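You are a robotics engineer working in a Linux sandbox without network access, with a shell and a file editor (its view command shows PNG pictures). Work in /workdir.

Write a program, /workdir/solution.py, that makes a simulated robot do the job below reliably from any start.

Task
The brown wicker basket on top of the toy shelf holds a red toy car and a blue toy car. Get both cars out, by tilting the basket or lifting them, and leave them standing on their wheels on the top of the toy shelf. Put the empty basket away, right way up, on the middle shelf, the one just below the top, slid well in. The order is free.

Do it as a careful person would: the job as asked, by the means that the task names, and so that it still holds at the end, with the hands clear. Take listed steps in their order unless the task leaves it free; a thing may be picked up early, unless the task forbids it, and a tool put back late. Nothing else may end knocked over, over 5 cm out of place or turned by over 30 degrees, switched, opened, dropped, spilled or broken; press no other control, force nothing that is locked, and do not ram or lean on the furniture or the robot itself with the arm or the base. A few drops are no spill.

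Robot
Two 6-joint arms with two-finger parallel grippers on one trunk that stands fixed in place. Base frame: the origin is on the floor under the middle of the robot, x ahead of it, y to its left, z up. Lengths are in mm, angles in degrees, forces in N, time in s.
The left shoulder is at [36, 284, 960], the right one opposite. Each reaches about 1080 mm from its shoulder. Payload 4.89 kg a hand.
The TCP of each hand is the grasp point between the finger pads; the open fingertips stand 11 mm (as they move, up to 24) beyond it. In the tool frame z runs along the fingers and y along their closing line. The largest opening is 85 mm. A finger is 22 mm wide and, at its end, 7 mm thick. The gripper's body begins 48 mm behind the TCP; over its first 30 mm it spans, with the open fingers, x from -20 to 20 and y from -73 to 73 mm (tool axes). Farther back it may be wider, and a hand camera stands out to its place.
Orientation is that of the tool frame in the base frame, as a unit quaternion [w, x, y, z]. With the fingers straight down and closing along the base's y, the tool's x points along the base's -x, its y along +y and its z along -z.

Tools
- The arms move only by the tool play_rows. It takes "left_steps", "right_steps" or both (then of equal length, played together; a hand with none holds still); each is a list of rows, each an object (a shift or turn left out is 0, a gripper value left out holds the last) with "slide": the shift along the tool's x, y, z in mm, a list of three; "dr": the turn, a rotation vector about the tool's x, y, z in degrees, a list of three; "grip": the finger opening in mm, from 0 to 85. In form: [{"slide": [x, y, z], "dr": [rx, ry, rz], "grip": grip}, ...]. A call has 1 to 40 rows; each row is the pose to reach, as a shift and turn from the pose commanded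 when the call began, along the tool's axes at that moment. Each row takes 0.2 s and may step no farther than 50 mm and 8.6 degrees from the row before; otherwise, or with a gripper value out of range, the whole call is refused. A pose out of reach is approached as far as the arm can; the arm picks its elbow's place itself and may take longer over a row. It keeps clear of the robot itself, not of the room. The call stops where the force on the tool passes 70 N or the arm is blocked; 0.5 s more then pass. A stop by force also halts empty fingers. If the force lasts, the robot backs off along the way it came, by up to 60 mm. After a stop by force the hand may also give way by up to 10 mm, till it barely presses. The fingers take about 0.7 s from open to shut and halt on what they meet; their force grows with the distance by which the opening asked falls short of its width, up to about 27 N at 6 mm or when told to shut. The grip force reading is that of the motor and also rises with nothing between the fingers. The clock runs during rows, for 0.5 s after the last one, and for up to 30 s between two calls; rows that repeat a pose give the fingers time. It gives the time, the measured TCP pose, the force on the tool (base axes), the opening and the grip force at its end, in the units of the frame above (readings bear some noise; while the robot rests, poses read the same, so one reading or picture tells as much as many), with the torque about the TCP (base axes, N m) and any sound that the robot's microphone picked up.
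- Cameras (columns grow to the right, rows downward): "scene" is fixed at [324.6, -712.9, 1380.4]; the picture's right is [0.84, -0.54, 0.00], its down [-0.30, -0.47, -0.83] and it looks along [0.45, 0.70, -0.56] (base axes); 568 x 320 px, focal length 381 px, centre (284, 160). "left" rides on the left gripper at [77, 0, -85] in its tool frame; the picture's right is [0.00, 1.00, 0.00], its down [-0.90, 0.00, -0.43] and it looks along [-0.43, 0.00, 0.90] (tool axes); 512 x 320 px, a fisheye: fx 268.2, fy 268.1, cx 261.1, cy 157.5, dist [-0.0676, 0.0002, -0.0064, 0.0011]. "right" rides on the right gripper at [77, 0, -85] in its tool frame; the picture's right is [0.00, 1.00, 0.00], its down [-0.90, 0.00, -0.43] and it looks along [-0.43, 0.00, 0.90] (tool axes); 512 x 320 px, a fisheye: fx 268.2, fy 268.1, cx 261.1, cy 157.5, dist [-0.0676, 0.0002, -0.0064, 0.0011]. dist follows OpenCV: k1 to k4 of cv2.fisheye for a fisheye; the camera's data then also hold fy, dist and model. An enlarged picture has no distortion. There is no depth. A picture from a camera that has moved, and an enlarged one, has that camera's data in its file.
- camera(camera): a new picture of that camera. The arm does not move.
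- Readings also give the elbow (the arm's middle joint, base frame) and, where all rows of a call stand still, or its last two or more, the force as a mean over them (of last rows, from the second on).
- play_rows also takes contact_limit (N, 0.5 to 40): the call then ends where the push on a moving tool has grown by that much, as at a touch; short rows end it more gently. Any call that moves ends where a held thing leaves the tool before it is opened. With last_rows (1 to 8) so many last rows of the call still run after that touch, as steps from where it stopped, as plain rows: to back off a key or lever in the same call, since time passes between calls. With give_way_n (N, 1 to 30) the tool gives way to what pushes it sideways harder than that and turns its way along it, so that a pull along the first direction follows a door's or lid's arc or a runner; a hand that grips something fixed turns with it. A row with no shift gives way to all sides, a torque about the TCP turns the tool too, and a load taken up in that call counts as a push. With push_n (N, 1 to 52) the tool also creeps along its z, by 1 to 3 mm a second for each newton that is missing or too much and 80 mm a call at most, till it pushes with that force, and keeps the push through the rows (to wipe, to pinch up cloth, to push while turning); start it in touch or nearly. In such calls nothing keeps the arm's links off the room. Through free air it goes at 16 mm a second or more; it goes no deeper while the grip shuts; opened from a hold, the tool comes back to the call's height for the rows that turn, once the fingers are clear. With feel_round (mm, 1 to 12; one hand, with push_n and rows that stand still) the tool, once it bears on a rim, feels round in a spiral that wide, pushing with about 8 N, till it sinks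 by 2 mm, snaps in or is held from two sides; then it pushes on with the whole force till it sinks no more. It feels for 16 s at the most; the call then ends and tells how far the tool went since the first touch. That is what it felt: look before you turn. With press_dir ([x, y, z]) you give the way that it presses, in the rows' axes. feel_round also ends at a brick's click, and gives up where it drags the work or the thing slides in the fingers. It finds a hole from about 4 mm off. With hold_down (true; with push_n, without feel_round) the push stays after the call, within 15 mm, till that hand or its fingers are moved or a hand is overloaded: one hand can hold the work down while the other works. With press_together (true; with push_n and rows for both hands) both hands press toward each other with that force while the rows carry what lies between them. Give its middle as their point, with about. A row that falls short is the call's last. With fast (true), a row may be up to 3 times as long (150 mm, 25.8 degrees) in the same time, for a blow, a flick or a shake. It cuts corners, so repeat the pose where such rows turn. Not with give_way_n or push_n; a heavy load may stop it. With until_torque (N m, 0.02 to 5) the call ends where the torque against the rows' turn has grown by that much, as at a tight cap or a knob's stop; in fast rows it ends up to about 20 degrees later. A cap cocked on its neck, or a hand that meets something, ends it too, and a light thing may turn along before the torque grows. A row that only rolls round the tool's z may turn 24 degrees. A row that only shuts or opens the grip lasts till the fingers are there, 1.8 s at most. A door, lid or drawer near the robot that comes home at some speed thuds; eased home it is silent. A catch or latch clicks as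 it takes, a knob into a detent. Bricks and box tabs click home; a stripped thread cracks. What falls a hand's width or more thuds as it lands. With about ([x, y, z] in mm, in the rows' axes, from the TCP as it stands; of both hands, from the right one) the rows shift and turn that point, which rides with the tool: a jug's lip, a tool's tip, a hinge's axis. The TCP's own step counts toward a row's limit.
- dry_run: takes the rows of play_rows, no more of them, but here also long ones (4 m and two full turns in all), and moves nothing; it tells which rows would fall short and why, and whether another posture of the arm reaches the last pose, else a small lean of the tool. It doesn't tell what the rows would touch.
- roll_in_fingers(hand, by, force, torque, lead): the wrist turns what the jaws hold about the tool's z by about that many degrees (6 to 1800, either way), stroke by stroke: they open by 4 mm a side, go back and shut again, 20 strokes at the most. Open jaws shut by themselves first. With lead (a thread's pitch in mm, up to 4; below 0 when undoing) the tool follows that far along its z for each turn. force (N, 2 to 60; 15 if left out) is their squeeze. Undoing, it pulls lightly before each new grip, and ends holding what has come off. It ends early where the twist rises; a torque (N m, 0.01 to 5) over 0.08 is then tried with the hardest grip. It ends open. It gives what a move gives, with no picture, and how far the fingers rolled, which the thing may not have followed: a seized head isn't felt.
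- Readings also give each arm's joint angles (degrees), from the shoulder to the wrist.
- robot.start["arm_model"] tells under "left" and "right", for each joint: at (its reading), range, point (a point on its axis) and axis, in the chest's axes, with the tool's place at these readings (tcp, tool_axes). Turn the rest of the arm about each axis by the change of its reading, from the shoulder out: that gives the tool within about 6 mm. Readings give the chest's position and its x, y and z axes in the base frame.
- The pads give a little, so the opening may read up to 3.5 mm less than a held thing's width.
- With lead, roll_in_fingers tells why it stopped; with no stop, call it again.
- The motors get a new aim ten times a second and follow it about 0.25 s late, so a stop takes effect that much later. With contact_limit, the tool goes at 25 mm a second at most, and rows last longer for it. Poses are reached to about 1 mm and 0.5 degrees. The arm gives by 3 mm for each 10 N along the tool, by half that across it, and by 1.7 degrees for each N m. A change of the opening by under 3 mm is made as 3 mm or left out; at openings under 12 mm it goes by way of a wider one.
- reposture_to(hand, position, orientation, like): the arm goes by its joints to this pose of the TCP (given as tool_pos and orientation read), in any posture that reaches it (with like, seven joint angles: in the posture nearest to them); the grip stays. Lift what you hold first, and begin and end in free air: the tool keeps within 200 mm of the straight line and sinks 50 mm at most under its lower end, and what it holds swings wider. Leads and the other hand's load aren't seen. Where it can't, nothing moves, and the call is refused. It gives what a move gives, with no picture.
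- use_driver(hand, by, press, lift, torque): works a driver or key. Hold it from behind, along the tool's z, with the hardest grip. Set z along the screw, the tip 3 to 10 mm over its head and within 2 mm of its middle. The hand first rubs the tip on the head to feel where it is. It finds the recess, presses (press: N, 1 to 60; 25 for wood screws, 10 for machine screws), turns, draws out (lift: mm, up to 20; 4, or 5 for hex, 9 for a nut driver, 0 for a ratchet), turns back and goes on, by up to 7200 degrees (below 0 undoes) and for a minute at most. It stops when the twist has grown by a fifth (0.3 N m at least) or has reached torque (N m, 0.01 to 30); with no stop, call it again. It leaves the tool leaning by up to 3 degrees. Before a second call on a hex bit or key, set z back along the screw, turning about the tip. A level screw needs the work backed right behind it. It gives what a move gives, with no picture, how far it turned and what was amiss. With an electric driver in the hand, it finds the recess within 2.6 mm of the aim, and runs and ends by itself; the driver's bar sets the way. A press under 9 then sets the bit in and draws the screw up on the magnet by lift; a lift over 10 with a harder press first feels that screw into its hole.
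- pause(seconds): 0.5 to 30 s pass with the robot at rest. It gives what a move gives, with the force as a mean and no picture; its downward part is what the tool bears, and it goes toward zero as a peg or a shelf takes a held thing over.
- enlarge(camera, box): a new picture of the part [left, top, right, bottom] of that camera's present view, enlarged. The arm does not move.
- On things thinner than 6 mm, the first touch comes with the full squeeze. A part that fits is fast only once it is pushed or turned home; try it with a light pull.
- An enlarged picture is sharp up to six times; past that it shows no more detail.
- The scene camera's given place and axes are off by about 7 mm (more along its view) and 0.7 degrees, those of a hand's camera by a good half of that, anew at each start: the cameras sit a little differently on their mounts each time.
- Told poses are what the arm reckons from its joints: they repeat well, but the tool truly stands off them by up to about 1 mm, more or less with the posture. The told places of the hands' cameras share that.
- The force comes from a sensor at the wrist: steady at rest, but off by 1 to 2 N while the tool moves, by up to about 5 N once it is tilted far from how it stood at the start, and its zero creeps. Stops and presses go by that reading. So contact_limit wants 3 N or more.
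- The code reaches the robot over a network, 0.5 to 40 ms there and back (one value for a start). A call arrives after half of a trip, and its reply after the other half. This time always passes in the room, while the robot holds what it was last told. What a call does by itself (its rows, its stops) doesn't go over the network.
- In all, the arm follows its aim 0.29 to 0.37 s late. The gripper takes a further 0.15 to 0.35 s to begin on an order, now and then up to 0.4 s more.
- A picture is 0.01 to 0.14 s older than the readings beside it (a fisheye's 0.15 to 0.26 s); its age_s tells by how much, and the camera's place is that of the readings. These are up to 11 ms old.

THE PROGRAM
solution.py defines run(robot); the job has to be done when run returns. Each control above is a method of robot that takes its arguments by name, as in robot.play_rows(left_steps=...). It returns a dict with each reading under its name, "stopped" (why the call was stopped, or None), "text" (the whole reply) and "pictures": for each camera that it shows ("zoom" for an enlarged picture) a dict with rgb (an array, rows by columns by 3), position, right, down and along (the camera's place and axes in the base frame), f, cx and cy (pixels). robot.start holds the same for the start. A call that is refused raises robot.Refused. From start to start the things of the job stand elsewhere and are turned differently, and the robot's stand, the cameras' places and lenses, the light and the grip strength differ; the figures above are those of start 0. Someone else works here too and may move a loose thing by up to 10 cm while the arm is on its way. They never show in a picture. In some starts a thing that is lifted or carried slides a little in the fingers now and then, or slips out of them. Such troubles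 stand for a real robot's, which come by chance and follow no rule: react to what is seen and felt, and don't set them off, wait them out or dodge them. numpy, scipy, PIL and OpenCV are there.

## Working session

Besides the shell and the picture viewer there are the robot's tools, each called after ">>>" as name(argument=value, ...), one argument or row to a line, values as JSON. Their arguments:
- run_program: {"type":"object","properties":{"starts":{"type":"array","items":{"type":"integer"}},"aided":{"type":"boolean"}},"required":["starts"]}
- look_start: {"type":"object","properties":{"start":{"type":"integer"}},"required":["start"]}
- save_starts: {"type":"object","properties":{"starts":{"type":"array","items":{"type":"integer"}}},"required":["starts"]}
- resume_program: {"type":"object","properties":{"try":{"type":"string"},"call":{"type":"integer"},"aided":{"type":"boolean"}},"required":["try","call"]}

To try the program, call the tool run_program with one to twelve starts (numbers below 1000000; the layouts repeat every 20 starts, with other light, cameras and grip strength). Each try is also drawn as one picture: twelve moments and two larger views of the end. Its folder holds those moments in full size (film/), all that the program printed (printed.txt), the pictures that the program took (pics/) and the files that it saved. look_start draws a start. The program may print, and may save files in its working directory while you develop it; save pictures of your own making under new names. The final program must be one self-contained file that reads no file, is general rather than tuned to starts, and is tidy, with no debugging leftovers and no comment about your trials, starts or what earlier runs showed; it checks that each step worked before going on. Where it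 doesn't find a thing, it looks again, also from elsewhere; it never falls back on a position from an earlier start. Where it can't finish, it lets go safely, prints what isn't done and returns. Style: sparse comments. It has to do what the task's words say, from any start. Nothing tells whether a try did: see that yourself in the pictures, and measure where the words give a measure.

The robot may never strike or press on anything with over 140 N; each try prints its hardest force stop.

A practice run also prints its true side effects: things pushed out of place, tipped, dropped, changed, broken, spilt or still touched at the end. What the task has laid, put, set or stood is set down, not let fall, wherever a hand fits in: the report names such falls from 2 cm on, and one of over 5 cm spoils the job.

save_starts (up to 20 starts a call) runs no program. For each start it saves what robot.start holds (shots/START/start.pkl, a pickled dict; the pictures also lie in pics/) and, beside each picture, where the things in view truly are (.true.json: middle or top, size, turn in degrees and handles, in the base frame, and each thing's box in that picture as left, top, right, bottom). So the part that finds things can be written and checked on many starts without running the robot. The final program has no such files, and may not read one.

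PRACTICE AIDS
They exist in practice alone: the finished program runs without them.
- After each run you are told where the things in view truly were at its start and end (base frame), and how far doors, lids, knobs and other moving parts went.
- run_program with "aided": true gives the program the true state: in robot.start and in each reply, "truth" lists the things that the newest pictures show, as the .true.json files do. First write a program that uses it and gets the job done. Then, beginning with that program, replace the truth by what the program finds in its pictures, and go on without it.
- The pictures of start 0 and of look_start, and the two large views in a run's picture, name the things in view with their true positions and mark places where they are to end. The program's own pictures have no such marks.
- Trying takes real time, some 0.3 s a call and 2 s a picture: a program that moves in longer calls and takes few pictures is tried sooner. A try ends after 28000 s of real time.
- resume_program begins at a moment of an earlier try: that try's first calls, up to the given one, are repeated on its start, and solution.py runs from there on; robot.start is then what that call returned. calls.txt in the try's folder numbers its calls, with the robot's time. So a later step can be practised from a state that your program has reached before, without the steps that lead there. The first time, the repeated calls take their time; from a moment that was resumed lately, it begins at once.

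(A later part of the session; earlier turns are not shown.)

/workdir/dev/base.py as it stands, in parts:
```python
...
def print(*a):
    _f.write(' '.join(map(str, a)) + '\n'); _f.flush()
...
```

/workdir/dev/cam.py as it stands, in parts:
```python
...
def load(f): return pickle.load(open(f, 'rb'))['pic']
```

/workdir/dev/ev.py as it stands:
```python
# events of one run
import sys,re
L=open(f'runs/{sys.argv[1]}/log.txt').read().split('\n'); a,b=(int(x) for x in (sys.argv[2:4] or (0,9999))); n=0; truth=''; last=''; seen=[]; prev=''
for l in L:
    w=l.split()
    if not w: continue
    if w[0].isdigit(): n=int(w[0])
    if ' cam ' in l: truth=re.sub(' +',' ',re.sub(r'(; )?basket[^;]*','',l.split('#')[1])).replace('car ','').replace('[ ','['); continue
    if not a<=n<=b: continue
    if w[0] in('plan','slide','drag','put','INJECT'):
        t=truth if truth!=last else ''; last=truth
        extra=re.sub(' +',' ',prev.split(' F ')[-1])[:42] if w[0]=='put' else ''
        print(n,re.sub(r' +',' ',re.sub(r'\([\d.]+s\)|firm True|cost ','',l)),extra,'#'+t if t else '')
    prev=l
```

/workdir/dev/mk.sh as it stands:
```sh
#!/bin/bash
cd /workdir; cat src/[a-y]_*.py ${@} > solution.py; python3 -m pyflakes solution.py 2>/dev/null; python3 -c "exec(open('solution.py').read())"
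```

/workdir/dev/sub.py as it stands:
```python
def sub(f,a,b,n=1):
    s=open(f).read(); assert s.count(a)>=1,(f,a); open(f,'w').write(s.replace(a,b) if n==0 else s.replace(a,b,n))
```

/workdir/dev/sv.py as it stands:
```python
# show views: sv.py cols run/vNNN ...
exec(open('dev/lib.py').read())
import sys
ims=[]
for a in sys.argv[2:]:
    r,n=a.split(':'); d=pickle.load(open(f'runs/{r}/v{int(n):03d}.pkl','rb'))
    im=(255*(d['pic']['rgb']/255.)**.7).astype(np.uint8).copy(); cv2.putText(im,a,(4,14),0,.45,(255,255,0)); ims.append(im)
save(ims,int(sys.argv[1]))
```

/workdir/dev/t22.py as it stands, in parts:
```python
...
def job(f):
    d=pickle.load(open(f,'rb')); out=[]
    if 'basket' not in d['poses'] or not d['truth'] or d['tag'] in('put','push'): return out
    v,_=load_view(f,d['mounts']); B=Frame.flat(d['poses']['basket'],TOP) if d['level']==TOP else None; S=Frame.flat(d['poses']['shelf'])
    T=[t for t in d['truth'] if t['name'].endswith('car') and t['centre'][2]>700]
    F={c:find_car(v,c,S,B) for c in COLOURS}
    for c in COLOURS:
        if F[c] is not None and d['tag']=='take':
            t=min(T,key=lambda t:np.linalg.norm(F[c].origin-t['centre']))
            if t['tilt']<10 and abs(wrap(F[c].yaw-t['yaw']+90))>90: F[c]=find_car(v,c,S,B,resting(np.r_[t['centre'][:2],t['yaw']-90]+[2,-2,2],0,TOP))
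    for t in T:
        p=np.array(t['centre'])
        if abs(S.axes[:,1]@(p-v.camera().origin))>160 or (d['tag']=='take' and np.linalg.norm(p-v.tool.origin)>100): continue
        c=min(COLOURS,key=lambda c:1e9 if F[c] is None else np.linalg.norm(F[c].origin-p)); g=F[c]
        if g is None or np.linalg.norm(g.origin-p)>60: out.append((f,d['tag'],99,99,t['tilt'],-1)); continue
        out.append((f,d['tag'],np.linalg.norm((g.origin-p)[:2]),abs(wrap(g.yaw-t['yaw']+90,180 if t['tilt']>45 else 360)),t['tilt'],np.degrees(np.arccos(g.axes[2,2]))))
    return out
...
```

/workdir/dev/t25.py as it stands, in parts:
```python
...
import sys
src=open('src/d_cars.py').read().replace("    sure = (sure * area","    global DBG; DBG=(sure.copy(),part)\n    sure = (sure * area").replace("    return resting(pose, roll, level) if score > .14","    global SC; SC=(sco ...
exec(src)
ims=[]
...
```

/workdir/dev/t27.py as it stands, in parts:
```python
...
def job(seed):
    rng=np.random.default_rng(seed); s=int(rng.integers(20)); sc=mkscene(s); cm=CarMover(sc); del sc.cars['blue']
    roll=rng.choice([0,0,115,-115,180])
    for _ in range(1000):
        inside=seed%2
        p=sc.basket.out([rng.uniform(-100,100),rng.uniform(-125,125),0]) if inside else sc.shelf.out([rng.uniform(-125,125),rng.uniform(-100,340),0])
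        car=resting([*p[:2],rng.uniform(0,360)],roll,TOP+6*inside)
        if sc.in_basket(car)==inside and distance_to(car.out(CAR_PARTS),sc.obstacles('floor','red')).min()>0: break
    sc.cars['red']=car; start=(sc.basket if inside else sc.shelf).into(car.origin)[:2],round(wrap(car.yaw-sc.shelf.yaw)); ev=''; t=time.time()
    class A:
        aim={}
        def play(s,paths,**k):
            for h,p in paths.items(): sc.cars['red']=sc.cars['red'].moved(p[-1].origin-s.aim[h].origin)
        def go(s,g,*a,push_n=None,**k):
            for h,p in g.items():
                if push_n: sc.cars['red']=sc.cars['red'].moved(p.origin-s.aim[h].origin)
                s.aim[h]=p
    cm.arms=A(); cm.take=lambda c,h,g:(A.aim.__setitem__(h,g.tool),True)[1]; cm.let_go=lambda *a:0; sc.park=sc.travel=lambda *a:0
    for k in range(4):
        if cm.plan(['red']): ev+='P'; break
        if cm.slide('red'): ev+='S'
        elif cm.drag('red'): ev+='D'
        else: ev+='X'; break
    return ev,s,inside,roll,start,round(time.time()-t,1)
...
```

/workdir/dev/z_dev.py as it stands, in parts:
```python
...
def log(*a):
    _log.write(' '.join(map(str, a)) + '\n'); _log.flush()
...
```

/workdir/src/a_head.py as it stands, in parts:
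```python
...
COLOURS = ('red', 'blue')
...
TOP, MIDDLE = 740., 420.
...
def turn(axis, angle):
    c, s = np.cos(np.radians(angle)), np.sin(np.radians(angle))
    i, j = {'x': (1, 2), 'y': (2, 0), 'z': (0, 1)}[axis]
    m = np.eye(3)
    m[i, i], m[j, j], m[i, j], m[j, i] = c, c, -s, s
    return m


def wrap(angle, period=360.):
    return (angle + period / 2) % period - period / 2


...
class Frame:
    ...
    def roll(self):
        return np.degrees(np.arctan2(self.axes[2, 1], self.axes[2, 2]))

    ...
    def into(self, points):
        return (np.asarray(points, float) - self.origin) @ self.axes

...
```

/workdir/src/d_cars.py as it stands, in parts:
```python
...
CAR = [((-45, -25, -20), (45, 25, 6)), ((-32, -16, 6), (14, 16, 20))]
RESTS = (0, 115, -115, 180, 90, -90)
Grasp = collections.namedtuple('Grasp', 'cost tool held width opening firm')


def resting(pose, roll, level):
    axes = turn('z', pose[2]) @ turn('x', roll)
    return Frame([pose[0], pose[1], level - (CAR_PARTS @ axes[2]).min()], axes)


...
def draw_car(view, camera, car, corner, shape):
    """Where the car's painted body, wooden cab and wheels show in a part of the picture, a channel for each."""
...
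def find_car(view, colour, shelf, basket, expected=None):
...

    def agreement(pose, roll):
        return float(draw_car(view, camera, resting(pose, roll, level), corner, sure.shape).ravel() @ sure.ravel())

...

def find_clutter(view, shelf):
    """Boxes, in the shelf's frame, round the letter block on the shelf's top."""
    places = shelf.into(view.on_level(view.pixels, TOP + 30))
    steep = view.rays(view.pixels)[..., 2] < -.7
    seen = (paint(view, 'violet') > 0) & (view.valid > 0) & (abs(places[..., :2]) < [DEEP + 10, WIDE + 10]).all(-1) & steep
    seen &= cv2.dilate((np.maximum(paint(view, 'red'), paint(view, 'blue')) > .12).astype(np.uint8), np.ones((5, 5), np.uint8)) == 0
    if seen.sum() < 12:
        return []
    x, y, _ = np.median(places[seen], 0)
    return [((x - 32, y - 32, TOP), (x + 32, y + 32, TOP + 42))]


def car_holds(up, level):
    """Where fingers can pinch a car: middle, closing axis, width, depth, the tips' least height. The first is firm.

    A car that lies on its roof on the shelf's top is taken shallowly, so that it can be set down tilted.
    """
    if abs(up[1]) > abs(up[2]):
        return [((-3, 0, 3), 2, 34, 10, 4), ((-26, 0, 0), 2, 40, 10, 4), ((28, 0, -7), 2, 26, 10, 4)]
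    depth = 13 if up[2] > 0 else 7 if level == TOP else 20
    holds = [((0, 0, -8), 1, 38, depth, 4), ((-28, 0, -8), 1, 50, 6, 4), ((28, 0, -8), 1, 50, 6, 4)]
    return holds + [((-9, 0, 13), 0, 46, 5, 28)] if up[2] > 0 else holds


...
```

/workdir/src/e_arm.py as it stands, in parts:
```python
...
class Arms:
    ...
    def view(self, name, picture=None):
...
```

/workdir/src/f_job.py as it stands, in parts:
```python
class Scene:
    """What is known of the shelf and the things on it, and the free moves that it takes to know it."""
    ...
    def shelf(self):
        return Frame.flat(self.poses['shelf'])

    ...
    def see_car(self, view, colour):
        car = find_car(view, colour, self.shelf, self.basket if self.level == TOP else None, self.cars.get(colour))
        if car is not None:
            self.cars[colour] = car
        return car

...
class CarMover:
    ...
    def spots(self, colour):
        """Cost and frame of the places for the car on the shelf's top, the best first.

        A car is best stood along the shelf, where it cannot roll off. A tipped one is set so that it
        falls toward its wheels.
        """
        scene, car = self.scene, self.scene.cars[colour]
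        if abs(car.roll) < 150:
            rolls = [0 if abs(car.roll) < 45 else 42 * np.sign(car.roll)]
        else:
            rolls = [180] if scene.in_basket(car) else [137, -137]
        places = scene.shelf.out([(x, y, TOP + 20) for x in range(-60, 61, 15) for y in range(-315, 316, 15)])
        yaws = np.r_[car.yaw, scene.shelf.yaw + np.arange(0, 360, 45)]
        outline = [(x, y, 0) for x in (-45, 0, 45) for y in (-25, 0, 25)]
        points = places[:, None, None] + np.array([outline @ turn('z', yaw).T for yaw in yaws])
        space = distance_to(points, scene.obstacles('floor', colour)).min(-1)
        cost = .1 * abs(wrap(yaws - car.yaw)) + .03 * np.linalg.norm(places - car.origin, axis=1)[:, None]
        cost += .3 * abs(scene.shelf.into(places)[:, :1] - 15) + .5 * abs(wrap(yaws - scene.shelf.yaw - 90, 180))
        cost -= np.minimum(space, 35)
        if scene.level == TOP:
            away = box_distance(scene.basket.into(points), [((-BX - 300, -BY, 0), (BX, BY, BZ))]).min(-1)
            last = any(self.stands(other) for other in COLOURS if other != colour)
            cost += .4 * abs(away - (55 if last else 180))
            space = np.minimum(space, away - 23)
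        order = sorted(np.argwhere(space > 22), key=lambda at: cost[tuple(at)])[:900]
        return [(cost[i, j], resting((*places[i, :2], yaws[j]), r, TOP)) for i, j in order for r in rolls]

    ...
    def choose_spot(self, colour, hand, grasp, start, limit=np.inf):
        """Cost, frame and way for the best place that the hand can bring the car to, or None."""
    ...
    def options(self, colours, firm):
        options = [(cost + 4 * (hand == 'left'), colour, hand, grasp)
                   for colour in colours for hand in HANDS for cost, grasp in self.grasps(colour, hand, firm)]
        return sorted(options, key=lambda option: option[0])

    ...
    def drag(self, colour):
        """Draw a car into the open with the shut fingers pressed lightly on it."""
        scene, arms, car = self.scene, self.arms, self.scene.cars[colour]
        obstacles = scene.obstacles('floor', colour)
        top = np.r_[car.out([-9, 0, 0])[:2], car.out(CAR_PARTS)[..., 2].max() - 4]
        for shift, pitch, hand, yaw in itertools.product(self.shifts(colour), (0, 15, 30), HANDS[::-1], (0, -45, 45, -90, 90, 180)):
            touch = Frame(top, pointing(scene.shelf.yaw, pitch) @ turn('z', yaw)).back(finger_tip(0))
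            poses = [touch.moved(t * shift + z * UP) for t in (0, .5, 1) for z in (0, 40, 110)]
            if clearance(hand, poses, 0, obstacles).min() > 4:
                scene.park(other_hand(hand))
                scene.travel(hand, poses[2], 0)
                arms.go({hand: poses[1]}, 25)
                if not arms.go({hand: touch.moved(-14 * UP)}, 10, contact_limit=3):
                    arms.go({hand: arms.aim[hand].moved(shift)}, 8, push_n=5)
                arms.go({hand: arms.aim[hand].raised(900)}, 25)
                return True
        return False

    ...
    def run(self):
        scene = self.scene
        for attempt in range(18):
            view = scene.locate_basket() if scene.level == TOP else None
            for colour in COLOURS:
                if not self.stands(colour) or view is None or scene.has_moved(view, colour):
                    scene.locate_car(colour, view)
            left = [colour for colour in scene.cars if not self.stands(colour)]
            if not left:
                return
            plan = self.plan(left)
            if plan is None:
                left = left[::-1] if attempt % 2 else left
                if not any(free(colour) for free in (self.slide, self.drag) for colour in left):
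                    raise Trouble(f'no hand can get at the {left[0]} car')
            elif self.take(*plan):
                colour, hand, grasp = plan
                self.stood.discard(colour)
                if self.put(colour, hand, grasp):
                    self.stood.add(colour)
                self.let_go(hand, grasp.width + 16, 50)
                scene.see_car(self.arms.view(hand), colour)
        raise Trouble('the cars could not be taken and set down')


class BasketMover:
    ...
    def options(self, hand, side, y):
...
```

```bash
cd /workdir && python3 - <<'E'
import glob,re
for r in sorted(glob.glob('runs/0[12]*')):
    try: L=open(r+'/log.txt').read().split('\n')
    except: continue
    idx=[i for i,l in enumerate(L) if re.match(r' +plan -?\d+ \{',l)]
    if not idx: continue
    out=[]
    seg=L[idx[-1]:]
    shut=False
    for l in seg:
        m=re.match(r' *(\d+) (\S+) ([lr]) t\d+ (\[.*?\]) F (\[.*?\]) o (\S+) (\d+) ?(.*)',l)
        if not m: continue
        o=float(m[6])
        if o<12: out.append((m[1],m[3],o,m[7],m[8][:20]))
    os_=[o[2] for o in out]
    if os_: print(r[5:],len(idx),'n',len(out),'o',min(os_),max(os_),[o for o in out if o[2]<3.5][:3])
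E
```

```text
013_start0 1 n 17 o 6.1 6.1 []
013_start2 1 n 17 o 6.1 6.1 []
014_start1 1 n 17 o 5.9 5.9 []
014_start11 1 n 17 o 6.1 6.1 []
014_start21 1 n 17 o 5.9 5.9 []
014_start24 1 n 17 o 5.9 5.9 []
014_start25 1 n 17 o 6.1 6.1 []
014_start27 1 n 17 o 5.9 5.9 []
014_start3 1 n 17 o 6.0 6.0 []
014_start8 2 n 17 o 5.9 5.9 []
016_start2 1 n 17 o 6.1 6.1 []
016_start24 1 n 17 o 5.9 5.9 []
016_start25 1 n 17 o 6.1 6.1 []
016_start27 1 n 17 o 5.9 5.9 []
016_start4 1 n 17 o 6.1 6.3 []
016_start5 1 n 17 o 6.0 6.0 []
016_start6 1 n 17 o 6.0 6.0 []
016_start7 1 n 17 o 5.9 5.9 []
019_start1 1 n 17 o 5.9 5.9 []
019_start10 1 n 17 o 6.1 6.1 []
019_start11 1 n 17 o 6.1 6.1 []
019_start12 1 n 17 o 6.1 6.1 []
019_start13 1 n 17 o 6.0 6.0 []
019_start15 1 n 17 o 6.0 6.0 []
019_start16 1 n 17 o 5.9 5.9 []
019_start2 1 n 17 o 6.1 6.1 []
019_start9 1 n 17 o 6.1 6.1 []
021_start41 1 n 17 o 6.1 6.1 []
022_start40 1 n 17 o 6.1 6.1 []
022_start42 1 n 17 o 5.9 5.9 []
022_start43 1 n 17 o 5.9 5.9 []
022_start44 1 n 17 o 6.1 6.1 []
022_start45 1 n 17 o 6.1 6.1 []
022_start46 1 n 17 o 6.0 6.0 []
022_start47 1 n 17 o 6.0 6.0 []
022_start48 1 n 17 o 5.9 5.9 []
022_start49 1 n 17 o 6.0 6.0 []
022_start50 1 n 17 o 5.9 5.9 []
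022_start51 1 n 17 o 5.9 5.9 []
022_start52 1 n 17 o 6.0 6.0 []
023_start14 2 n 17 o 6.0 6.0 []
023_start3 2 n 17 o 6.0 6.0 []
023_start53 2 n 17 o 6.1 6.1 []
023_start54 2 n 17 o 5.9 5.9 []
023_start55 2 n 17 o 6.1 6.1 []
023_start56 3 n 17 o 5.9 5.9 []
023_start57 3 n 17 o 6.1 6.1 []
023_start58 2 n 17 o 6.0 6.0 []
023_start59 1 n 17 o 5.9 5.9 []
024_start57 1 n 17 o 6.1 6.1 []
```

```bash
cd /workdir && sed -i 's/for attempt in range(18):/for attempt in range(25):/' src/f_job.py && echo one_hand > dev/inject.txt && dev/mk.sh dev/z_dev.py
```

```text
(no output)
```

>>> run_program(
  starts=[0,14,59,1,2,5],
  aided=true,
)

```text
start 0: the program ran to its end; ended at 764 s after 478 calls; force stops 0; side effects: none; picture: runs/025_start0/film.png
truly, at the start (base frame, mm): toy car middle [812.0, -8.0, 766.0], turned -45.0 degrees; toy shelf top shelf top [831.0, 53.0, 740.0], turned -45.0 degrees; toy car middle [897.0, -93.0, 766.0], turned -45.0 degrees; apple basket middle [854.0, -51.0, 785.0], turned 45.0 degrees; toy shelf second shelf top [831.0, 53.0, 420.0], turned -45.0 degrees; letter block middle [619.0, 305.0, 760.0], turned -22.0 degrees
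truly, at the end (base frame, mm): toy car middle [790.0, 93.0, 760.0], turned -135.0 degrees; toy shelf top shelf top [831.0, 53.0, 740.0], turned -45.0 degrees; toy car middle [668.0, 221.0, 760.0], turned -134.0 degrees; apple basket middle [926.0, -12.0, 465.0], turned 45.0 degrees; toy shelf second shelf top [831.0, 53.0, 420.0], turned -45.0 degrees; letter block middle [619.0, 305.0, 760.0], turned -22.0 degrees
Trouble: the cars could not be taken and set down.
Done: both cars stand on the top, the basket is on the middle shelf.

start 14: the program ran to its end; ended at 585 s after 321 calls; force stops 0; side effects: toy car tipped; toy car was dropped, not set down; toy car was let fall 9 cm into its place; picture: runs/025_start14/film.png
truly, at the start (base frame, mm): toy car middle [720.0, -178.0, 766.0], turned -90.0 degrees; toy shelf top shelf top [725.0, -100.0, 740.0], turned -90.0 degrees; toy car middle [720.0, -298.0, 766.0], turned -90.0 degrees; apple basket middle [720.0, -238.0, 785.0], turned 0.0 degrees; family room light switch middle [867.0, 230.0, 1173.0], turned to 25.0 degrees (shut -25.0, open 25.0); letter block middle [806.0, 180.0, 760.0], turned -67.0 degrees
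truly, at the end (base frame, mm): toy car middle [709.0, 126.0, 760.0], turned 0.0 degrees; toy shelf top shelf top [725.0, -100.0, 740.0], turned -90.0 degrees; apple basket middle [746.0, -213.0, 465.0], turned 0.0 degrees
truly, parts that move: family room light switch turns from -25 (shut) to 25 (open) degrees: 25 at the start, 25 to 25 on the way, 25 at the end
Trouble: the cars could not be taken and set down.
Not done: the blue car is not stood on the top.

start 59: the program ran to its end; ended at 262 s after 148 calls; force stops 0; side effects: none; picture: runs/025_start59/film.png
truly, at the start (base frame, mm): toy car middle [720.0, -205.0, 766.0], turned -90.0 degrees; toy shelf top shelf top [725.0, -50.0, 740.0], turned -90.0 degrees; toy car middle [720.0, -325.0, 766.0], turned -90.0 degrees; apple basket middle [720.0, -265.0, 785.0], turned 0.0 degrees; toy shelf second shelf top [725.0, -50.0, 420.0], turned -90.0 degrees; letter block middle [806.0, 153.0, 760.0], turned -67.0 degrees
truly, at the end (base frame, mm): toy car middle [741.0, -19.0, 760.0], turned -180.0 degrees; toy shelf top shelf top [725.0, -50.0, 740.0], turned -90.0 degrees; toy car middle [710.0, 100.0, 760.0], turned 0.0 degrees; apple basket middle [746.0, -155.0, 465.0], turned 0.0 degrees; toy shelf second shelf top [725.0, -50.0, 420.0], turned -90.0 degrees; letter block middle [803.0, 158.0, 760.0], turned -78.0 degrees
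truly, parts that move: family room light switch turns from -25 (shut) to 25 (open) degrees: 25 at the start, 25 to 25 on the way, 25 at the end
Done: both cars stand on the top, the basket is on the middle shelf.

start 1: the program ran to its end; ended at 249 s after 151 calls; force stops 0; side effects: toy car tipped; toy car on the floor; toy car was dropped, not set down; picture: runs/025_start1/film.png
truly, at the start (base frame, mm): toy car middle [752.0, -68.0, 766.0], turned -45.0 degrees; toy shelf top shelf top [760.0, -18.0, 740.0], turned -45.0 degrees; toy car middle [837.0, -153.0, 766.0], turned -45.0 degrees; apple basket middle [795.0, -110.0, 785.0], turned 45.0 degrees; toy shelf second shelf top [760.0, -18.0, 420.0], turned -45.0 degrees; letter block middle [559.0, 245.0, 760.0], turned -22.0 degrees
truly, at the end (base frame, mm): toy car middle [611.0, 154.0, 760.0], turned -133.0 degrees; toy shelf top shelf top [760.0, -18.0, 740.0], turned -45.0 degrees; toy car middle [341.0, -472.0, 20.0], turned 118.0 degrees; apple basket middle [852.0, -80.0, 465.0], turned 45.0 degrees; toy shelf second shelf top [760.0, -18.0, 420.0], turned -45.0 degrees; letter block middle [559.0, 245.0, 760.0], turned -22.0 degrees
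Not done: the blue car is not stood on the top.

start 2: the program ran to its end; ended at 257 s after 145 calls; force stops 0; side effects: toy car was dropped, not set down; toy car was let fall 7 cm into its place; picture: runs/025_start2/film.png
truly, at the start (base frame, mm): toy car middle [691.0, -30.0, 766.0], turned -90.0 degrees; toy shelf top shelf top [725.0, 0.0, 740.0], turned -90.0 degrees; toy car middle [691.0, -150.0, 766.0], turned -90.0 degrees; apple basket middle [691.0, -90.0, 785.0], turned 0.0 degrees; family room light switch middle [867.0, 330.0, 1173.0], turned to 25.0 degrees (shut -25.0, open 25.0)
truly, at the end (base frame, mm): toy car middle [743.0, 147.0, 760.0], turned 180.0 degrees; toy shelf top shelf top [725.0, 0.0, 740.0], turned -90.0 degrees; toy car middle [683.0, 269.0, 760.0], turned 180.0 degrees; apple basket middle [746.0, -30.0, 465.0], turned 0.0 degrees; toy shelf second shelf top [725.0, 0.0, 420.0], turned -90.0 degrees; letter block middle [777.0, 328.0, 760.0], turned -67.0 degrees; family room light switch middle [867.0, 330.0, 1173.0], turned to 25.0 degrees (shut -25.0, open 25.0)
truly, parts that move: family room light switch turns from -25 (shut) to 25 (open) degrees: 25 at the start, 25 to 25 on the way, 25 at the end
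Done: both cars stand on the top, the basket is on the middle shelf.

start 5: the program ran to its end; ended at 231 s after 136 calls; force stops 0; side effects: none; picture: runs/025_start5/film.png
truly, at the start (base frame, mm): toy car middle [720.0, -156.0, 766.0], turned -90.0 degrees; toy shelf top shelf top [725.0, -50.0, 740.0], turned -90.0 degrees; toy car middle [720.0, -276.0, 766.0], turned -90.0 degrees; apple basket middle [720.0, -216.0, 785.0], turned 0.0 degrees; toy shelf second shelf top [725.0, -50.0, 420.0], turned -90.0 degrees; letter block middle [806.0, 202.0, 760.0], turned -67.0 degrees
truly, at the end (base frame, mm): toy car middle [740.0, 25.0, 760.0], turned -180.0 degrees; toy shelf top shelf top [725.0, -50.0, 740.0], turned -90.0 degrees; toy car middle [707.0, 150.0, 760.0], turned 3.0 degrees; apple basket middle [746.0, -158.0, 465.0], turned 0.0 degrees; toy shelf second shelf top [725.0, -50.0, 420.0], turned -90.0 degrees; letter block middle [806.0, 202.0, 760.0], turned -67.0 degrees
Done: both cars stand on the top, the basket is on the middle shelf.
```

```bash
cd /workdir && for s in 0 14 1 59; do echo == $s; python3 dev/ev.py 025_start$s | cut -c1-150 | head -48; done
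```

```text
== 0
7  plan red right 1.5 o 64 [-56 -30 772] [1. 0. 0.]   # [-56 -29 766] 180 t0; [-56 -149 766] 180 t0
17  put False [ 0 225 760] 90 roll 0  [0 0 0] o 50.0 0 held thing injected 
22  plan blue right 11.9 o 64 [ -65 -161 781] [-20. -18. -13.]   # [-19 -142 786] 72 t37; [-65 -169 766] 164 t0
31  put False [-60 285 760] 90 roll 0  [0 1 0] o 30.0 0 stopped in row 4 (right h 
36  plan blue right 3.9 o 64 [ -78 -163 774] [-46. 0. -12.]   # [12 -159 769] -88 t115; [-73 -170 766] 132 t0
47  put True [ 0 225 760] 90 roll 0  [0 0 1] o 38.0 27 stopped in row 5 (right  
52  plan None   # [12 -159 769] -88 t115; [0 225 760] 90 t0
52  slide red False   
57  drag red True   
59  plan None   # [12 -148 769] -91 t115; [0 225 760] 90 t0
59  slide red False   
64  drag red True   
66  plan None   # [-19 -91 769] -92 t115; [0 225 760] 90 t0
77  slide red True   
79  plan None   # [-37 -93 769] -83 t115; [0 225 760] 90 t0
87  slide red True   
89  plan red right 12.6 o 60 [-29 -93 781] [-75. -8. -22.]   # [-36 -96 769] -83 t115; [0 225 760] 90 t0
99  put False [-60 150 772] 135 roll 42  [-1 -1 2] o 50.0 0 held thing injected 
106  plan None   # [-34 152 760] -51 t180; [5 235 760] 91 t0
117  slide red True   
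121  plan None   # [-59 134 760] -50 t180; [5 235 760] 91 t0
132  slide red True   
136  plan None   # [-81 156 760] -51 t180; [5 235 760] 91 t0
147  slide red True   
151  plan None   # [-59 134 760] -51 t180; [5 235 760] 91 t0
162  slide red True   
166  plan None   # [-80 157 760] -51 t180; [5 235 760] 91 t0
177  slide red True   
181  plan None   # [-58 136 760] -51 t180; [5 235 760] 91 t0
192  slide red True   
196  plan None   # [-85 149 760] -52 t180; [5 235 760] 91 t0
207  slide red True   
211  plan None   # [-63 128 760] -53 t180; [5 235 760] 91 t0
222  slide red True   
226  plan None   # [-83 149 760] -53 t180; [5 235 760] 91 t0
237  slide red True   
241  plan None   # [-61 129 760] -53 t180; [5 235 760] 91 t0
252  slide red True   
256  plan None   # [-82 151 760] -53 t180; [5 235 760] 91 t0
267  slide red True   
271  plan None   # [-61 130 760] -53 t180; [5 235 760] 91 t0
282  slide red True   
286  plan None   # [-78 148 760] -53 t180; [5 235 760] 91 t0
297  slide red True   
301  plan None   # [-56 127 760] -53 t180; [5 235 760] 91 t0
312  slide red True   
316  plan None   # [-83 140 760] -53 t180; [5 235 760] 91 t0
327  slide red True   
== 14
7  plan blue right 1.5 o 64 [ -3 -196 772] [-0. 0. 0.]   # [-6 -76 766] 180 t0; [-6 -196 766] 180 t0
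17  put False [-15 225 760] 90 roll 0  [0 0 0] o 50.0 0 held thing injected 
26  plan red right 1.5 o 64 [ 1 -101 772] [-36. 0. 0.]   # [0 -100 766] 143 t0; [17 -23 791] 56 t90
44  plan None   
55  slide red True   
59  plan red right 1.5 o 64 [ -38 -170 772] [-36. 0. 0.]   # [-39 -169 766] 144 t0; [17 -23 791] 56 t90
69  put False [-15 240 760] 90 roll 0  [0 0 0] o 50.0 0 held thing injected 
76  plan red right 11.9 o 64 [ 53 -169 781] [ 45. -18. -13.]   # [60 -167 766] -132 t0; [23 -25 791] 42 t90
87  put True [-15 225 760] -90 roll 0  [ 0 0 -1] o 38.4 20 stopped in row 5 (righ 
94  plan None   # [-17 228 760] -90 t0; [23 -25 791] 42 t90
99  slide blue True   
103  plan None   
108  slide blue True   
112  plan None   
117  slide blue True   
121  plan None   
126  slide blue True   
130  plan None   
135  slide blue True   
139  plan None   
144  slide blue True   
148  plan None   
153  slide blue True   
157  plan None   
162  slide blue True   
166  plan None   
171  slide blue True   
175  plan None   
180  slide blue True   
184  plan None   
189  slide blue True   
193  plan None   
198  slide blue True   
202  plan None   
207  slide blue True   
211  plan None   
216  slide blue True   
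220  plan None   
225  slide blue True   
229  plan None   
234  slide blue True   
238  plan None   
243  slide blue True   
247  plan None   
252  slide blue True   
256  plan None   
261  slide blue True   
265  plan None   
== 1
7  plan blue right 1.5 o 64 [ -39 -148 772] [-0. 0. 0.]   # [-40 -29 766] 180 t0; [-40 -149 766] 180 t0
16  put False [ 15 225 760] 90 roll 0  [0 0 0] o 28.3 0 stopped in row 19 (right  
21  plan red right 1.5 o 64 [-39 -29 772] [-0. 0. 0.]   # [-40 -29 766] 180 t0; [-54 -127 769] 151 t115
28  plan red right 1.5 o 64 [ 20 -38 772] [-0. 0. 0.]   # [22 -39 766] 180 t0; [-54 -127 769] 151 t115
39  put True [ 15 225 760] 90 roll 0  [ 0 0 -1] o 38.1 20 stopped in row 4 (righ 
44  plan blue right 0.8 o 60 [ -50 -116 783] [-28. -25. 0.]   # [16 226 760] 90 t0; [-54 -127 769] 151 t115
53  put False [-60 150 772] -90 roll -42  [ 0 -1 0] o 26.2 0 stopped in row 10 (righ 
58  plan None   # [16 226 760] 90 t0; [14 -99 766] 102 t180
69  slide blue True   
71  plan blue right 0.0 o 64 [-40 -93 776] [-77. 0. 0.]   # [16 226 760] 90 t0; [-40 -94 766] 102 t180
81  put False [-60 150 760] 102 roll 180  [ 1 -1 0] o 50.0 0 held thing injected 
104  plan -110 {'left': (([-60. , 142. , 76.2]), ([ -0., 0., -45.])), 'right': (([-117., -30., 56.]), ([ 90., 0., -15.]))}   # [18 227 760] 92 t0; [-6
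114  INJECT open right  
== 59
7  plan blue right 1.5 o 64 [ -5 -275 772] [2. 0. 0.]   # [-6 -155 766] 180 t0; [-7 -275 766] 180 t0
17  put False [-15 150 760] 90 roll 0  [0 1 1] o 50.2 0 held thing injected 
24  plan blue right 0.8 o 60 [ 37 127 777] [-88. 25. -0.]   # [-6 -155 766] 180 t0; [43 126 763] 91 t115
34  put False [-15 150 772] 90 roll 42  [-1 0 -1] o 50.2 0 held thing injected 
41  plan blue right 0.0 o 64 [ 60 97 783] [-10. 0. 0.]   # [-6 -155 766] 180 t0; [56 94 760] 170 t180
52  put False [-15 150 763] 90 roll 137  [-1 -1 0] o 38.0 27 stopped in row 5 (righ 
59  plan blue right 6.3 o 60 [-17 149 775] [ 91. 16. -11.]   # [-6 -155 766] 180 t0; [-26 150 763] 91 t115
70  put False [-30 150 772] -90 roll -42  [-1 0 0] o 34.0 28 stopped in row 5 (right 
77  plan blue right 1.5 o 64 [-47 152 766] [-86. 0. 0.]   # [-6 -155 766] 180 t0; [-49 151 760] -86 t0
88  put True [-15 150 760] -90 roll 0  [-1 0 1] o 38.0 28 stopped in row 5 (right 
93  plan red right 1.5 o 64 [ -6 -158 772] [-0. 0. 0.]   # [-6 -155 766] 180 t0; [-16 150 760] -90 t0
104  put True [ 15 30 760] 90 roll 0  [0 0 0] o 38.0 27 stopped in row 5 (right  
111  plan -110 {'left': (([-30., 142., 56.]), ([ -0., 0., -15.])), 'right': (([-117., -30., 56.]), ([90., 0., 0.]))}   # [15 31 760] 90 t0; [-16 150 7
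123  INJECT open right  
```

```bash
cd /workdir && python3 dev/ev.py 025_start2 | cut -c1-150; awk '$1==14,$1==20' runs/025_start2/log.txt | cut -c1-170; echo; python3 dev/ev.py 025_start5 | cut -c1-150;  cat dev/puts.py; python3 dev/puts.py 019 | tail -30
```

```text
7  plan red right 3.9 o 64 [-32 -28 774] [-0. 0. 12.]   # [-37 -29 766] 180 t0; [-37 -149 766] 180 t0
17  put False [-45 270 760] 90 roll 0  [0 0 0] o 50.0 0 held thing injected 
22  plan red right 0.8 o 60 [-15 -50 783] [ 75. -25. -0.]   # [-7 -49 769] -106 t115; [-37 -149 766] 180 t0
32  put False [-45 285 772] -90 roll -42  [0 2 0] o 50.0 0 held thing injected 
39  plan blue right 3.9 o 64 [ -34 -153 774] [-0. 0. 12.]   # [95 128 765] 134 t90; [-37 -150 766] 180 t0
50  put True [-45 270 760] 90 roll 0  [0 0 1] o 38.0 25 stopped in row 5 (right  
57  plan None   # [95 128 765] 134 t90; [-45 270 760] 90 t0
68  slide red True   
72  plan red right 3.2 o 60 [ 32 141 779] [-44. 25. -12.]   # [37 144 763] 138 t115; [-45 270 760] 90 t0
83  put False [-15 150 772] 45 roll 42  [1 2 0] o 34.0 24 stopped in row 5 (right  
90  plan red right 1.5 o 64 [-23 163 766] [49. 0. 0.]   # [-28 160 760] 48 t0; [-45 270 760] 90 t0
101  put True [ 15 150 760] 90 roll 0  [-1 0 1] o 38.0 25 stopped in row 5 (right 
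108  plan -30 {'left': (([-30., 142., 56.]), ([ -0., 0., -15.])), 'right': (([-117., -30., 56.]), ([90., 0., 0.]))}   # [15 148 760] 90 t0; [-45 270 7
121  INJECT open left  
 14 cam right # car [-37 -29 766] 180 t0; car [ -37 -149  766] 180 t0; basket [-37 -89 785] -0 t0
      find_car red [-37 -29 766] 180 roll 0 (0.3s)
 15 play r t28 [-34 -29 774] F [0 0 0] o 38.0 24 
 16 play r t32 [-34 -29 888] F [0 0 0] o 38.0 25 
 17 play r t33 [ -2  70 888] F [0 0 0] o 50.0 0 held thing injected
      put False [-45 270 760] 90 roll 0 (13.8s)
 18 play r t35 [ -1  70 888] F [0 0 0] o 54.0 0 
 19 play r t36 [ -1  59 937] F [-1  0  0] o 54.0 0 
 20 cam right # car [ -7 -49 769] -106 t115; car [ -37 -149  766] 180 t0; basket [-37 -88 785] -0 t0

7  plan blue right 1.5 o 64 [ -3 -226 772] [-0. 0. 0.]   # [-5 -106 766] 180 t0; [-5 -226 766] 180 t0
17  put False [-15 210 760] 90 roll 0  [0 0 1] o 50.0 0 held thing injected 
24  plan blue right 1.5 o 64 [-60 192 766] [59. 0. 0.]   # [-5 -106 766] 180 t0; [-61 191 760] -120 t0
34  put False [-15 195 760] -90 roll 0  [0 0 1] o 33.5 8  
41  plan blue right 1.5 o 64 [-14 190 766] [88. 0. 0.]   # [-5 -106 766] 180 t0; [-15 191 760] -90 t0
52  put True [-15 195 760] -90 roll 0  [0 0 1] o 38.0 21 stopped in row 5 (right  
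57  plan red right 1.5 o 64 [ -4 -108 772] [-0. 0. 0.]   # [-5 -106 766] 180 t0; [-15 192 760] -90 t0
64  plan red right 1.5 o 64 [ -26 -189 772] [-0. 0. 0.]   # [-25 -188 766] 179 t0; [-15 192 760] -90 t0
74  put False [ 15 75 760] 90 roll 0  [0 0 0] o 50.0 0 held thing injected 
81  plan red right 1.5 o 64 [-101 134 766] [-22. 0. 0.]   # [-102 133 760] 157 t0; [-17 200 760] -87 t0
92  put True [ 15 75 760] 90 roll 0  [0 0 1] o 38.0 22 stopped in row 5 (right  
99  plan -110 {'left': (([-30., 142., 56.]), ([ -0., 0., -15.])), 'right': (([-117., -30., 56.]), ([90., 0., 0.]))}   # [16 75 760] 90 t0; [-17 200 76
111  INJECT open right  
import glob,re,sys
for r in sorted(sum((glob.glob(f'runs/{a}_*/log.txt') for a in sys.argv[1:]),[])):
    L=open(r).read().split('\n'); out=[]
    for i,l in enumerate(L):
        if l.strip().startswith('put '):
            roll=abs(int(re.search(r'roll (-?\d+)',l)[1])); p=L[i-1]
            m=re.search(r' o ([\d.]+) (\d+)',p)
            if not m: out.append('?'); continue
            kind={0:'U',42:'S',137:'R'}.get(roll,'?')
            out.append(kind+('i' if 'injected' in p else '-' if int(m[2])<10 else '+'))
    print(r[5:-8].replace('start',''),*out,end=' || ')
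019_0 U+ U+ Ui || 019_1 Ui Ui U+ R+ S+ U+ || 019_10 Ui Ui U+ U+ || 019_11 Ui R+ S- S+ U+ Ui R+ R+ R- R+ S+ U+ || 019_12 Ui U+ Ui U+ || 019_13 Ui U+ R- Si U+ || 019_14 Ui Ui U+ || 019_15 Ui U+ Ui U+ || 019_16 U+ Ui U+ || 019_2 Ui Ui U+ U+ || 019_3 Ui || 019_9 Ui Ui U- U+ U- U- U+ || 
```

```bash
cd /workdir && awk '$1==92,$1==104' runs/025_start14/log.txt | cut -c1-150; python3 dev/sv.py 3 025_start14:92 025_start14:97 025_start14:24; cat runs/025_start1/log.txt | awk '$1==76,$1==86' | cut -c1-150
```

```text
 92 cam right # car [-17 228 760] -90 t0; car [ 23 -25 791] 42 t90; basket [  -6 -135  785] -0 t0
      best_fit basket [  -5 -139    0] -0 roll 0 0.75 (0.4s)
      find_car red [-13 224 760] -93 roll 0 (0.4s)
      find_car blue [ 44  -8 766] 44 roll 180 (0.2s)
 93 play r t157 [  24   -7 1025] F [0 0 0] o 85.2 0 
 94 cam right # car [-17 228 760] -90 t0; car [ 23 -25 791] 42 t90; basket [  -6 -135  785] -0 t0
      find_car blue [ 32 -25 771] -50 roll -90 (0.2s)
      plan None (0.6s)
 95 play r t162 [ 29 -63 892] F [0 1 0] o 52.4 0 
 96 play r t165 [ 29 -64 834] F [0 1 0] o 52.4 0 
 97 cam right # car [-17 228 760] -90 t0; car [ 23 -25 791] 42 t90; basket [  -6 -135  785] -0 t0
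      find_car blue [ 73 -42 766] 161 roll 180 (0.4s)
 98 play r t166 [ 29 -64 834] F [0 1 0] o 52.4 0 
 99 play r t168 [ 29 -64 892] F [-1  1  0] o 52.4 0 
      slide blue True (20.8s)
100 play r t170 [ -25 -138 1027] F [0 1 0] o 85.2 0 
101 cam right # car [-17 228 760] -90 t0; car [ 23 -25 791] 42 t90; basket [  -6 -135  785] -0 t0
      best_fit basket [  -5 -138    0] 0 roll 0 0.75 (0.3s)
      find_car red [-17 224 760] -93 roll 0 (0.2s)
      find_car blue [ 43  -7 766] 45 roll 180 (0.2s)
102 play r t174 [  22   -7 1026] F [0 0 0] o 85.2 0 
103 cam right # car [-17 228 760] -90 t0; car [ 23 -25 791] 42 t90; basket [  -6 -135  785] -0 t0
      find_car blue [ 33 -27 771] -55 roll -90 (0.2s)
      plan None (0.4s)
104 play r t181 [ 26 -64 892] F [0 0 0] o 52.4 0 
 76 cam right # car [ 16 226 760] 90 t0; car [-40 -94 766] 102 t180; basket [-39 -89 785] -0 t0
      find_car blue [-41 -95 766] 102 roll 180 (0.3s)
 77 play r t133 [-42 -95 776] F [0 0 1] o 64.4 0 
 78 cam right # car [ 16 226 760] 90 t0; car [-40 -94 766] 102 t180; basket [-39 -89 785] -0 t0
      find_car blue [-41 -95 766] 102 roll 180 (0.3s)
 79 play r t136 [-42 -95 776] F [ 0 -1  1] o 37.4 18 
 80 play r t138 [-21 -22 891] F [ 0  0 -1] o 38.1 18 
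 81 play r t140 [-49 126 861] F [ 1 -1  0] o 50.0 0 held thing injected
      put False [-60 150 760] 102 roll 180 (9.8s)
 82 play r t141 [-49 126 861] F [ 1 -1  0] o 53.9 0 
 83 play r t142 [-50 125 911] F [ 0  0 -1] o 53.9 0 
 84 cam right # car [ 18 227 760] 92 t0; car [-616  -22   20] -17 t180; basket [-40 -90 785] -0 t0
      find_car blue None (0.0s)
 85 play r t145 [ -55  -91 1024] F [0 1 0] o 84.7 0 
 86 cam right # car [ 18 227 760] 92 t0; car [-616  -22   20] -17 t180; basket [-40 -90 785] -0 t0
```

View /workdir/dev/v.png

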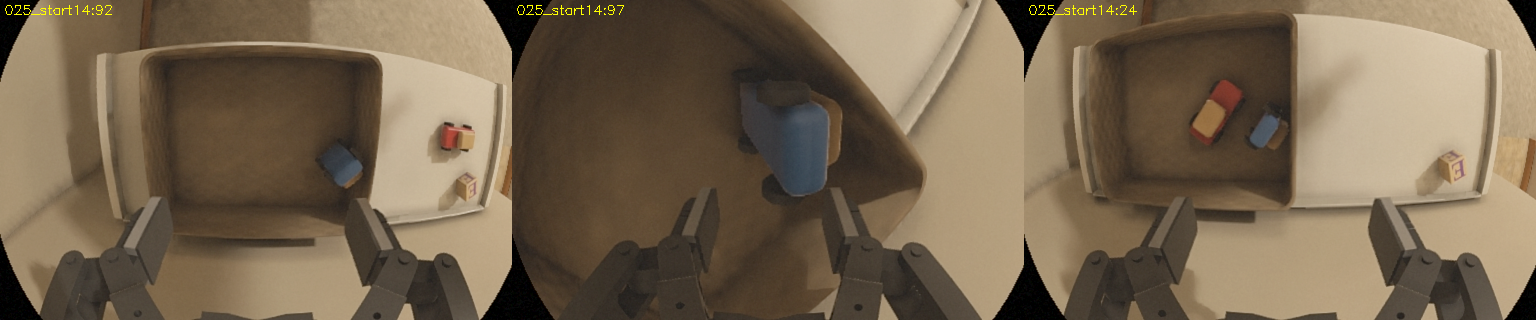

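```bash
cd /workdir && python3 - <<'E'
exec(open('dev/sub.py').read())
sub('src/d_cars.py',"RESTS = (0, 115, -115, 180, 90, -90)\n","""# The ways it can come to rest, each with a bias: on its wheels, sides, roof and ends.
RESTS = ([(turn('x', roll), bias) for roll, bias in ((0, .03), (115, 0), (-115, 0), (180, 0), (90, -.03), (-90, -.03))]
         + [(turn('y', pitch), -.03) for pitch in (90, -90)])
""")
sub('src/d_cars.py','''def resting(pose, roll, level):
    axes = turn('z', pose[2]) @ turn('x', roll)''','''def resting(pose, tilt, level):
    axes = turn('z', pose[2]) @ tilt''')
s=open('src/d_cars.py').read()
a=s.index('    def agreement(pose, roll)'); b=s.index('def find_clutter')
s=s[:a]+'''    def drawn(pose, rest):
        return draw_car(view, camera, resting(pose, rest[0], level), corner, sure.shape)

    def agreement(pose, rest):
        return float(drawn(pose, rest).ravel() @ sure.ravel()) + rest[1]

    def climb(pose, rest, steps):
        score = agreement(pose, rest)
        for step in steps:
            for _ in range(8):
                tried = [pose + step * move for move in np.r_[np.eye(3), -np.eye(3)] * [1, 1, 2]]
                better, other = max(((agreement(p, rest), p) for p in tried), key=lambda t: t[0])
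                if better <= score:
                    break
                score, pose = better, other
        return score, pose, rest

    def centred(yaw, rest):
        weight = drawn((*middle[:2], yaw), rest)[..., 0] * view.valid[part] * area[part] + 1e-9
        return np.r_[2 * middle[:2] - np.tensordot(weight / weight.sum(), places[part])[:2], yaw]

    fits = []
    if expected is not None and np.linalg.norm(expected.origin - middle) < 70:
        rest = max(RESTS, key=lambda rest: rest[0][2] @ expected.axes[2])
        fits.append(climb(np.r_[expected.origin[:2], (expected @ Frame((0, 0, 0), rest[0].T)).yaw], rest, (2.5,)))
    for rest in RESTS:
        guesses = [centred(yaw, rest) for yaw in range(0, 360, 15)]
        scores = np.array([agreement(pose, rest) for pose in guesses])
        peaks = np.flatnonzero(scores >= np.maximum(np.roll(scores, 1), np.roll(scores, -1)))
        fits += [climb(guesses[k], rest, (5,)) for k in sorted(peaks, key=lambda k: -scores[k])[:3]]
    fits = [climb(pose, rest, (2.5, 1, .5)) for _, pose, rest in sorted(fits, key=lambda f: -f[0])[:5]]
    score, pose, rest = max(fits, key=lambda f: f[0])
    return resting(pose, rest[0], level) if score > .14 else None


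'''+s[b:]
open('src/d_cars.py','w').write(s)
sub('src/d_cars.py','''    if abs(up[1]) > abs(up[2]):
        return [((-3''','''    if abs(up[0]) > .9:
        return []
    if abs(up[1]) > abs(up[2]):
        return [((-3''')
sub('src/f_job.py',"resting((*places[i, :2], yaws[j]), r, TOP)","resting((*places[i, :2], yaws[j]), turn('x', r), TOP)")
sub('src/f_job.py',"car.out([-9, 0, 0])[:2]","car.out([-9, 0, -4])[:2]")
sub('dev/t22.py',"+[2,-2,2],0,TOP)","+[2,-2,2],np.eye(3),TOP)")
sub('dev/t27.py',"rng.uniform(0,360)],roll,","rng.uniform(0,360)],turn('x',roll),")
sub('dev/t25.py','''.replace("    return resting(pose, roll, level) if score > .14","    global SC; SC=(score,resting(pose,roll,level),[(round(f[0],2),round(f[1][2]),f[2]) for f in fits])\\n    return resting(pose, roll, level) if score > .14")''','''.replace("    return resting(pose, rest[0], level) if","    global SC; SC=(score,resting(pose,rest[0],level),[(round(f[0],2),round(f[1][2]),[id(r) for r in RESTS].index(id(f[2]))) for f in fits])\\n    return resting(pose, rest[0], level) if")''')
E
python3 dev/t25.py 025_start14:92:b 025_start14:94:b 025_start14:97:b 025_start14:24:b
cat > dev/t39.py <<'E'
exec(open('dev/lib.py').read())
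import sys
d=pickle.load(open(f'runs/{sys.argv[1]}/v{int(sys.argv[2]):03d}.pkl','rb'))
class R: start=d['readings']
sc=Scene(R); sc.poses=d['poses']; sc.arms.mounts=d['mounts']; sc.arms.whites=d['whites']; sc.clutter=d['clutter']; sc.level=d['level']
v=sc.arms.view(d['cam'],d['pic'])
for c in COLOURS: g=sc.see_car(v,c); print(c,g and (sc.shelf.into(g.origin),g.yaw-sc.shelf.yaw,g.roll))
cm=CarMover(sc); c=sys.argv[3]
for cost,_,h,g in cm.options([c],True): print(h,round(cost,1),round(wrap(g.tool.yaw-sc.shelf.yaw+180)),cm.choose_spot(c,h,g,g.tool) is not None)
print(len(cm.spots(c)),sc.clutter)
E
python3 dev/t39.py 025_start0 136 red
```

```text
025_start14:92:b [(0.53, 35, 6), (0.55, 217, 7), (0.51, 44, 3), (0.51, 224, 3), (0.32, 138, 3)]
025_start14:94:b [(0.28, 218, 7), (0.28, 41, 6), (0.19, 310, 5), (0.18, 134, 4), (0.12, 47, 7)]
025_start14:97:b [(0.64, 44, 6), (0.59, 226, 7), (0.43, 161, 3), (0.43, 341, 3), (0.33, 128, 1)]
025_start14:24:b [(0.24, 50, 6), (0.26, 225, 7), (0.13, 61, 7), (0.14, 317, 5), (0.11, 139, 4)]
red (array([-80.9, 158. , 760. ]), np.float64(-50.10098893722039), np.float64(180.0))
blue (array([  6.4, 237.2, 760. ]), np.float64(89.8990110627796), np.float64(0.0))
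right -10.5 -50 True
right -8.7 -50 False
right -8.7 -50 False
right -8.1 130 True
right -7.5 -50 True
right -6.7 -50 False
left -6.5 -50 True
right -6.3 130 False
right -6.3 130 False
left -4.7 -50 False
left -4.7 -50 False
left -3.5 -50 True
left -2.7 -50 False
left -2.0 -50 True
left -2.0 -50 True
left -1.7 -50 False
108 [((np.float64(1.9382642687201255), np.float64(311.6547677315124), 740.0), (np.float64(65.93826426872013), np.float64(375.6547677315124), 782.0))]
```

View /workdir/dev/v.png

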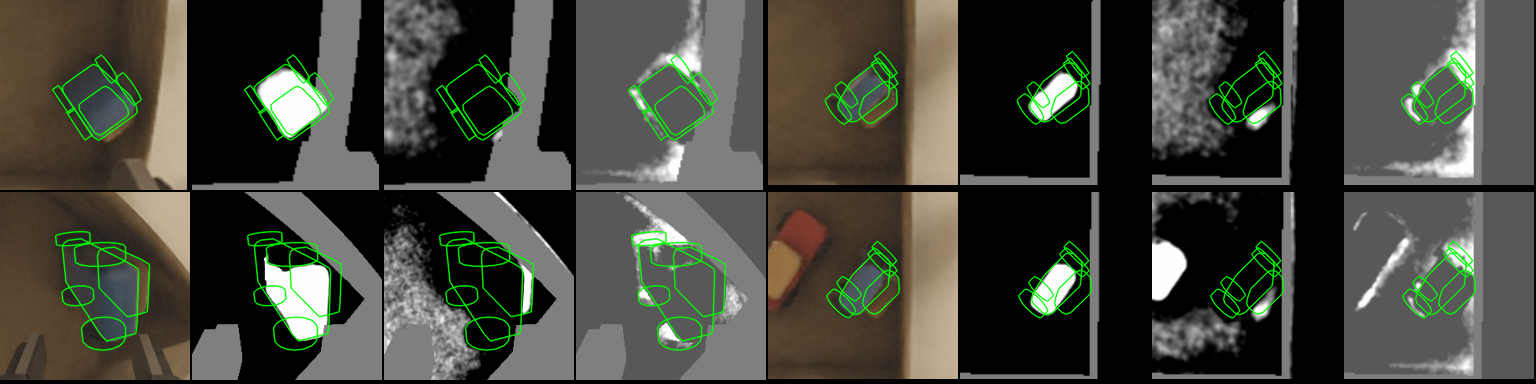

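```bash
cd /workdir && awk '$1==132,$1==140' runs/025_start0/log.txt | cut -c1-150; python3 dev/sv.py 2 025_start0:134 025_start0:136
```

```text
132 play r t233 [-79 154 890] F [ 0  0 -1] o 54.0 0 
      slide red True (39.4s)
133 play r t235 [-103  -92 1019] F [ 0  1 -1] o 85.1 0 
134 cam right # car [-81 156 760] -51 t180; car [  5 235 760] 91 t0; basket [-56 -90 785] -0 t0
      best_fit basket [-53 -93   0] -0 roll 0 0.70 (0.2s)
      find_car red [-80 155 760] 127 roll 180 (0.1s)
135 play r t238 [ -99  155 1024] F [1 1 0] o 84.7 0 
136 cam right # car [-81 156 760] -51 t180; car [  5 235 760] 91 t0; basket [-56 -90 785] -0 t0
      find_car red [-79 156 760] 129 roll 180 (0.1s)
      find_car blue [  6 235 760] 91 roll 0 (0.1s)
      plan None (0.3s)
137 play r t241 [-78 156 890] F [0 0 0] o 64.0 0 
138 play r t244 [-78 156 833] F [0 1 0] o 64.0 0 
139 cam right # car [-81 156 760] -51 t180; car [  5 235 760] 91 t0; basket [-56 -90 785] -0 t0
      find_car red [-80 156 760] -51 roll 180 (0.2s)
140 play r t246 [-79 156 805] F [1 0 0] o 64.0 0 
```

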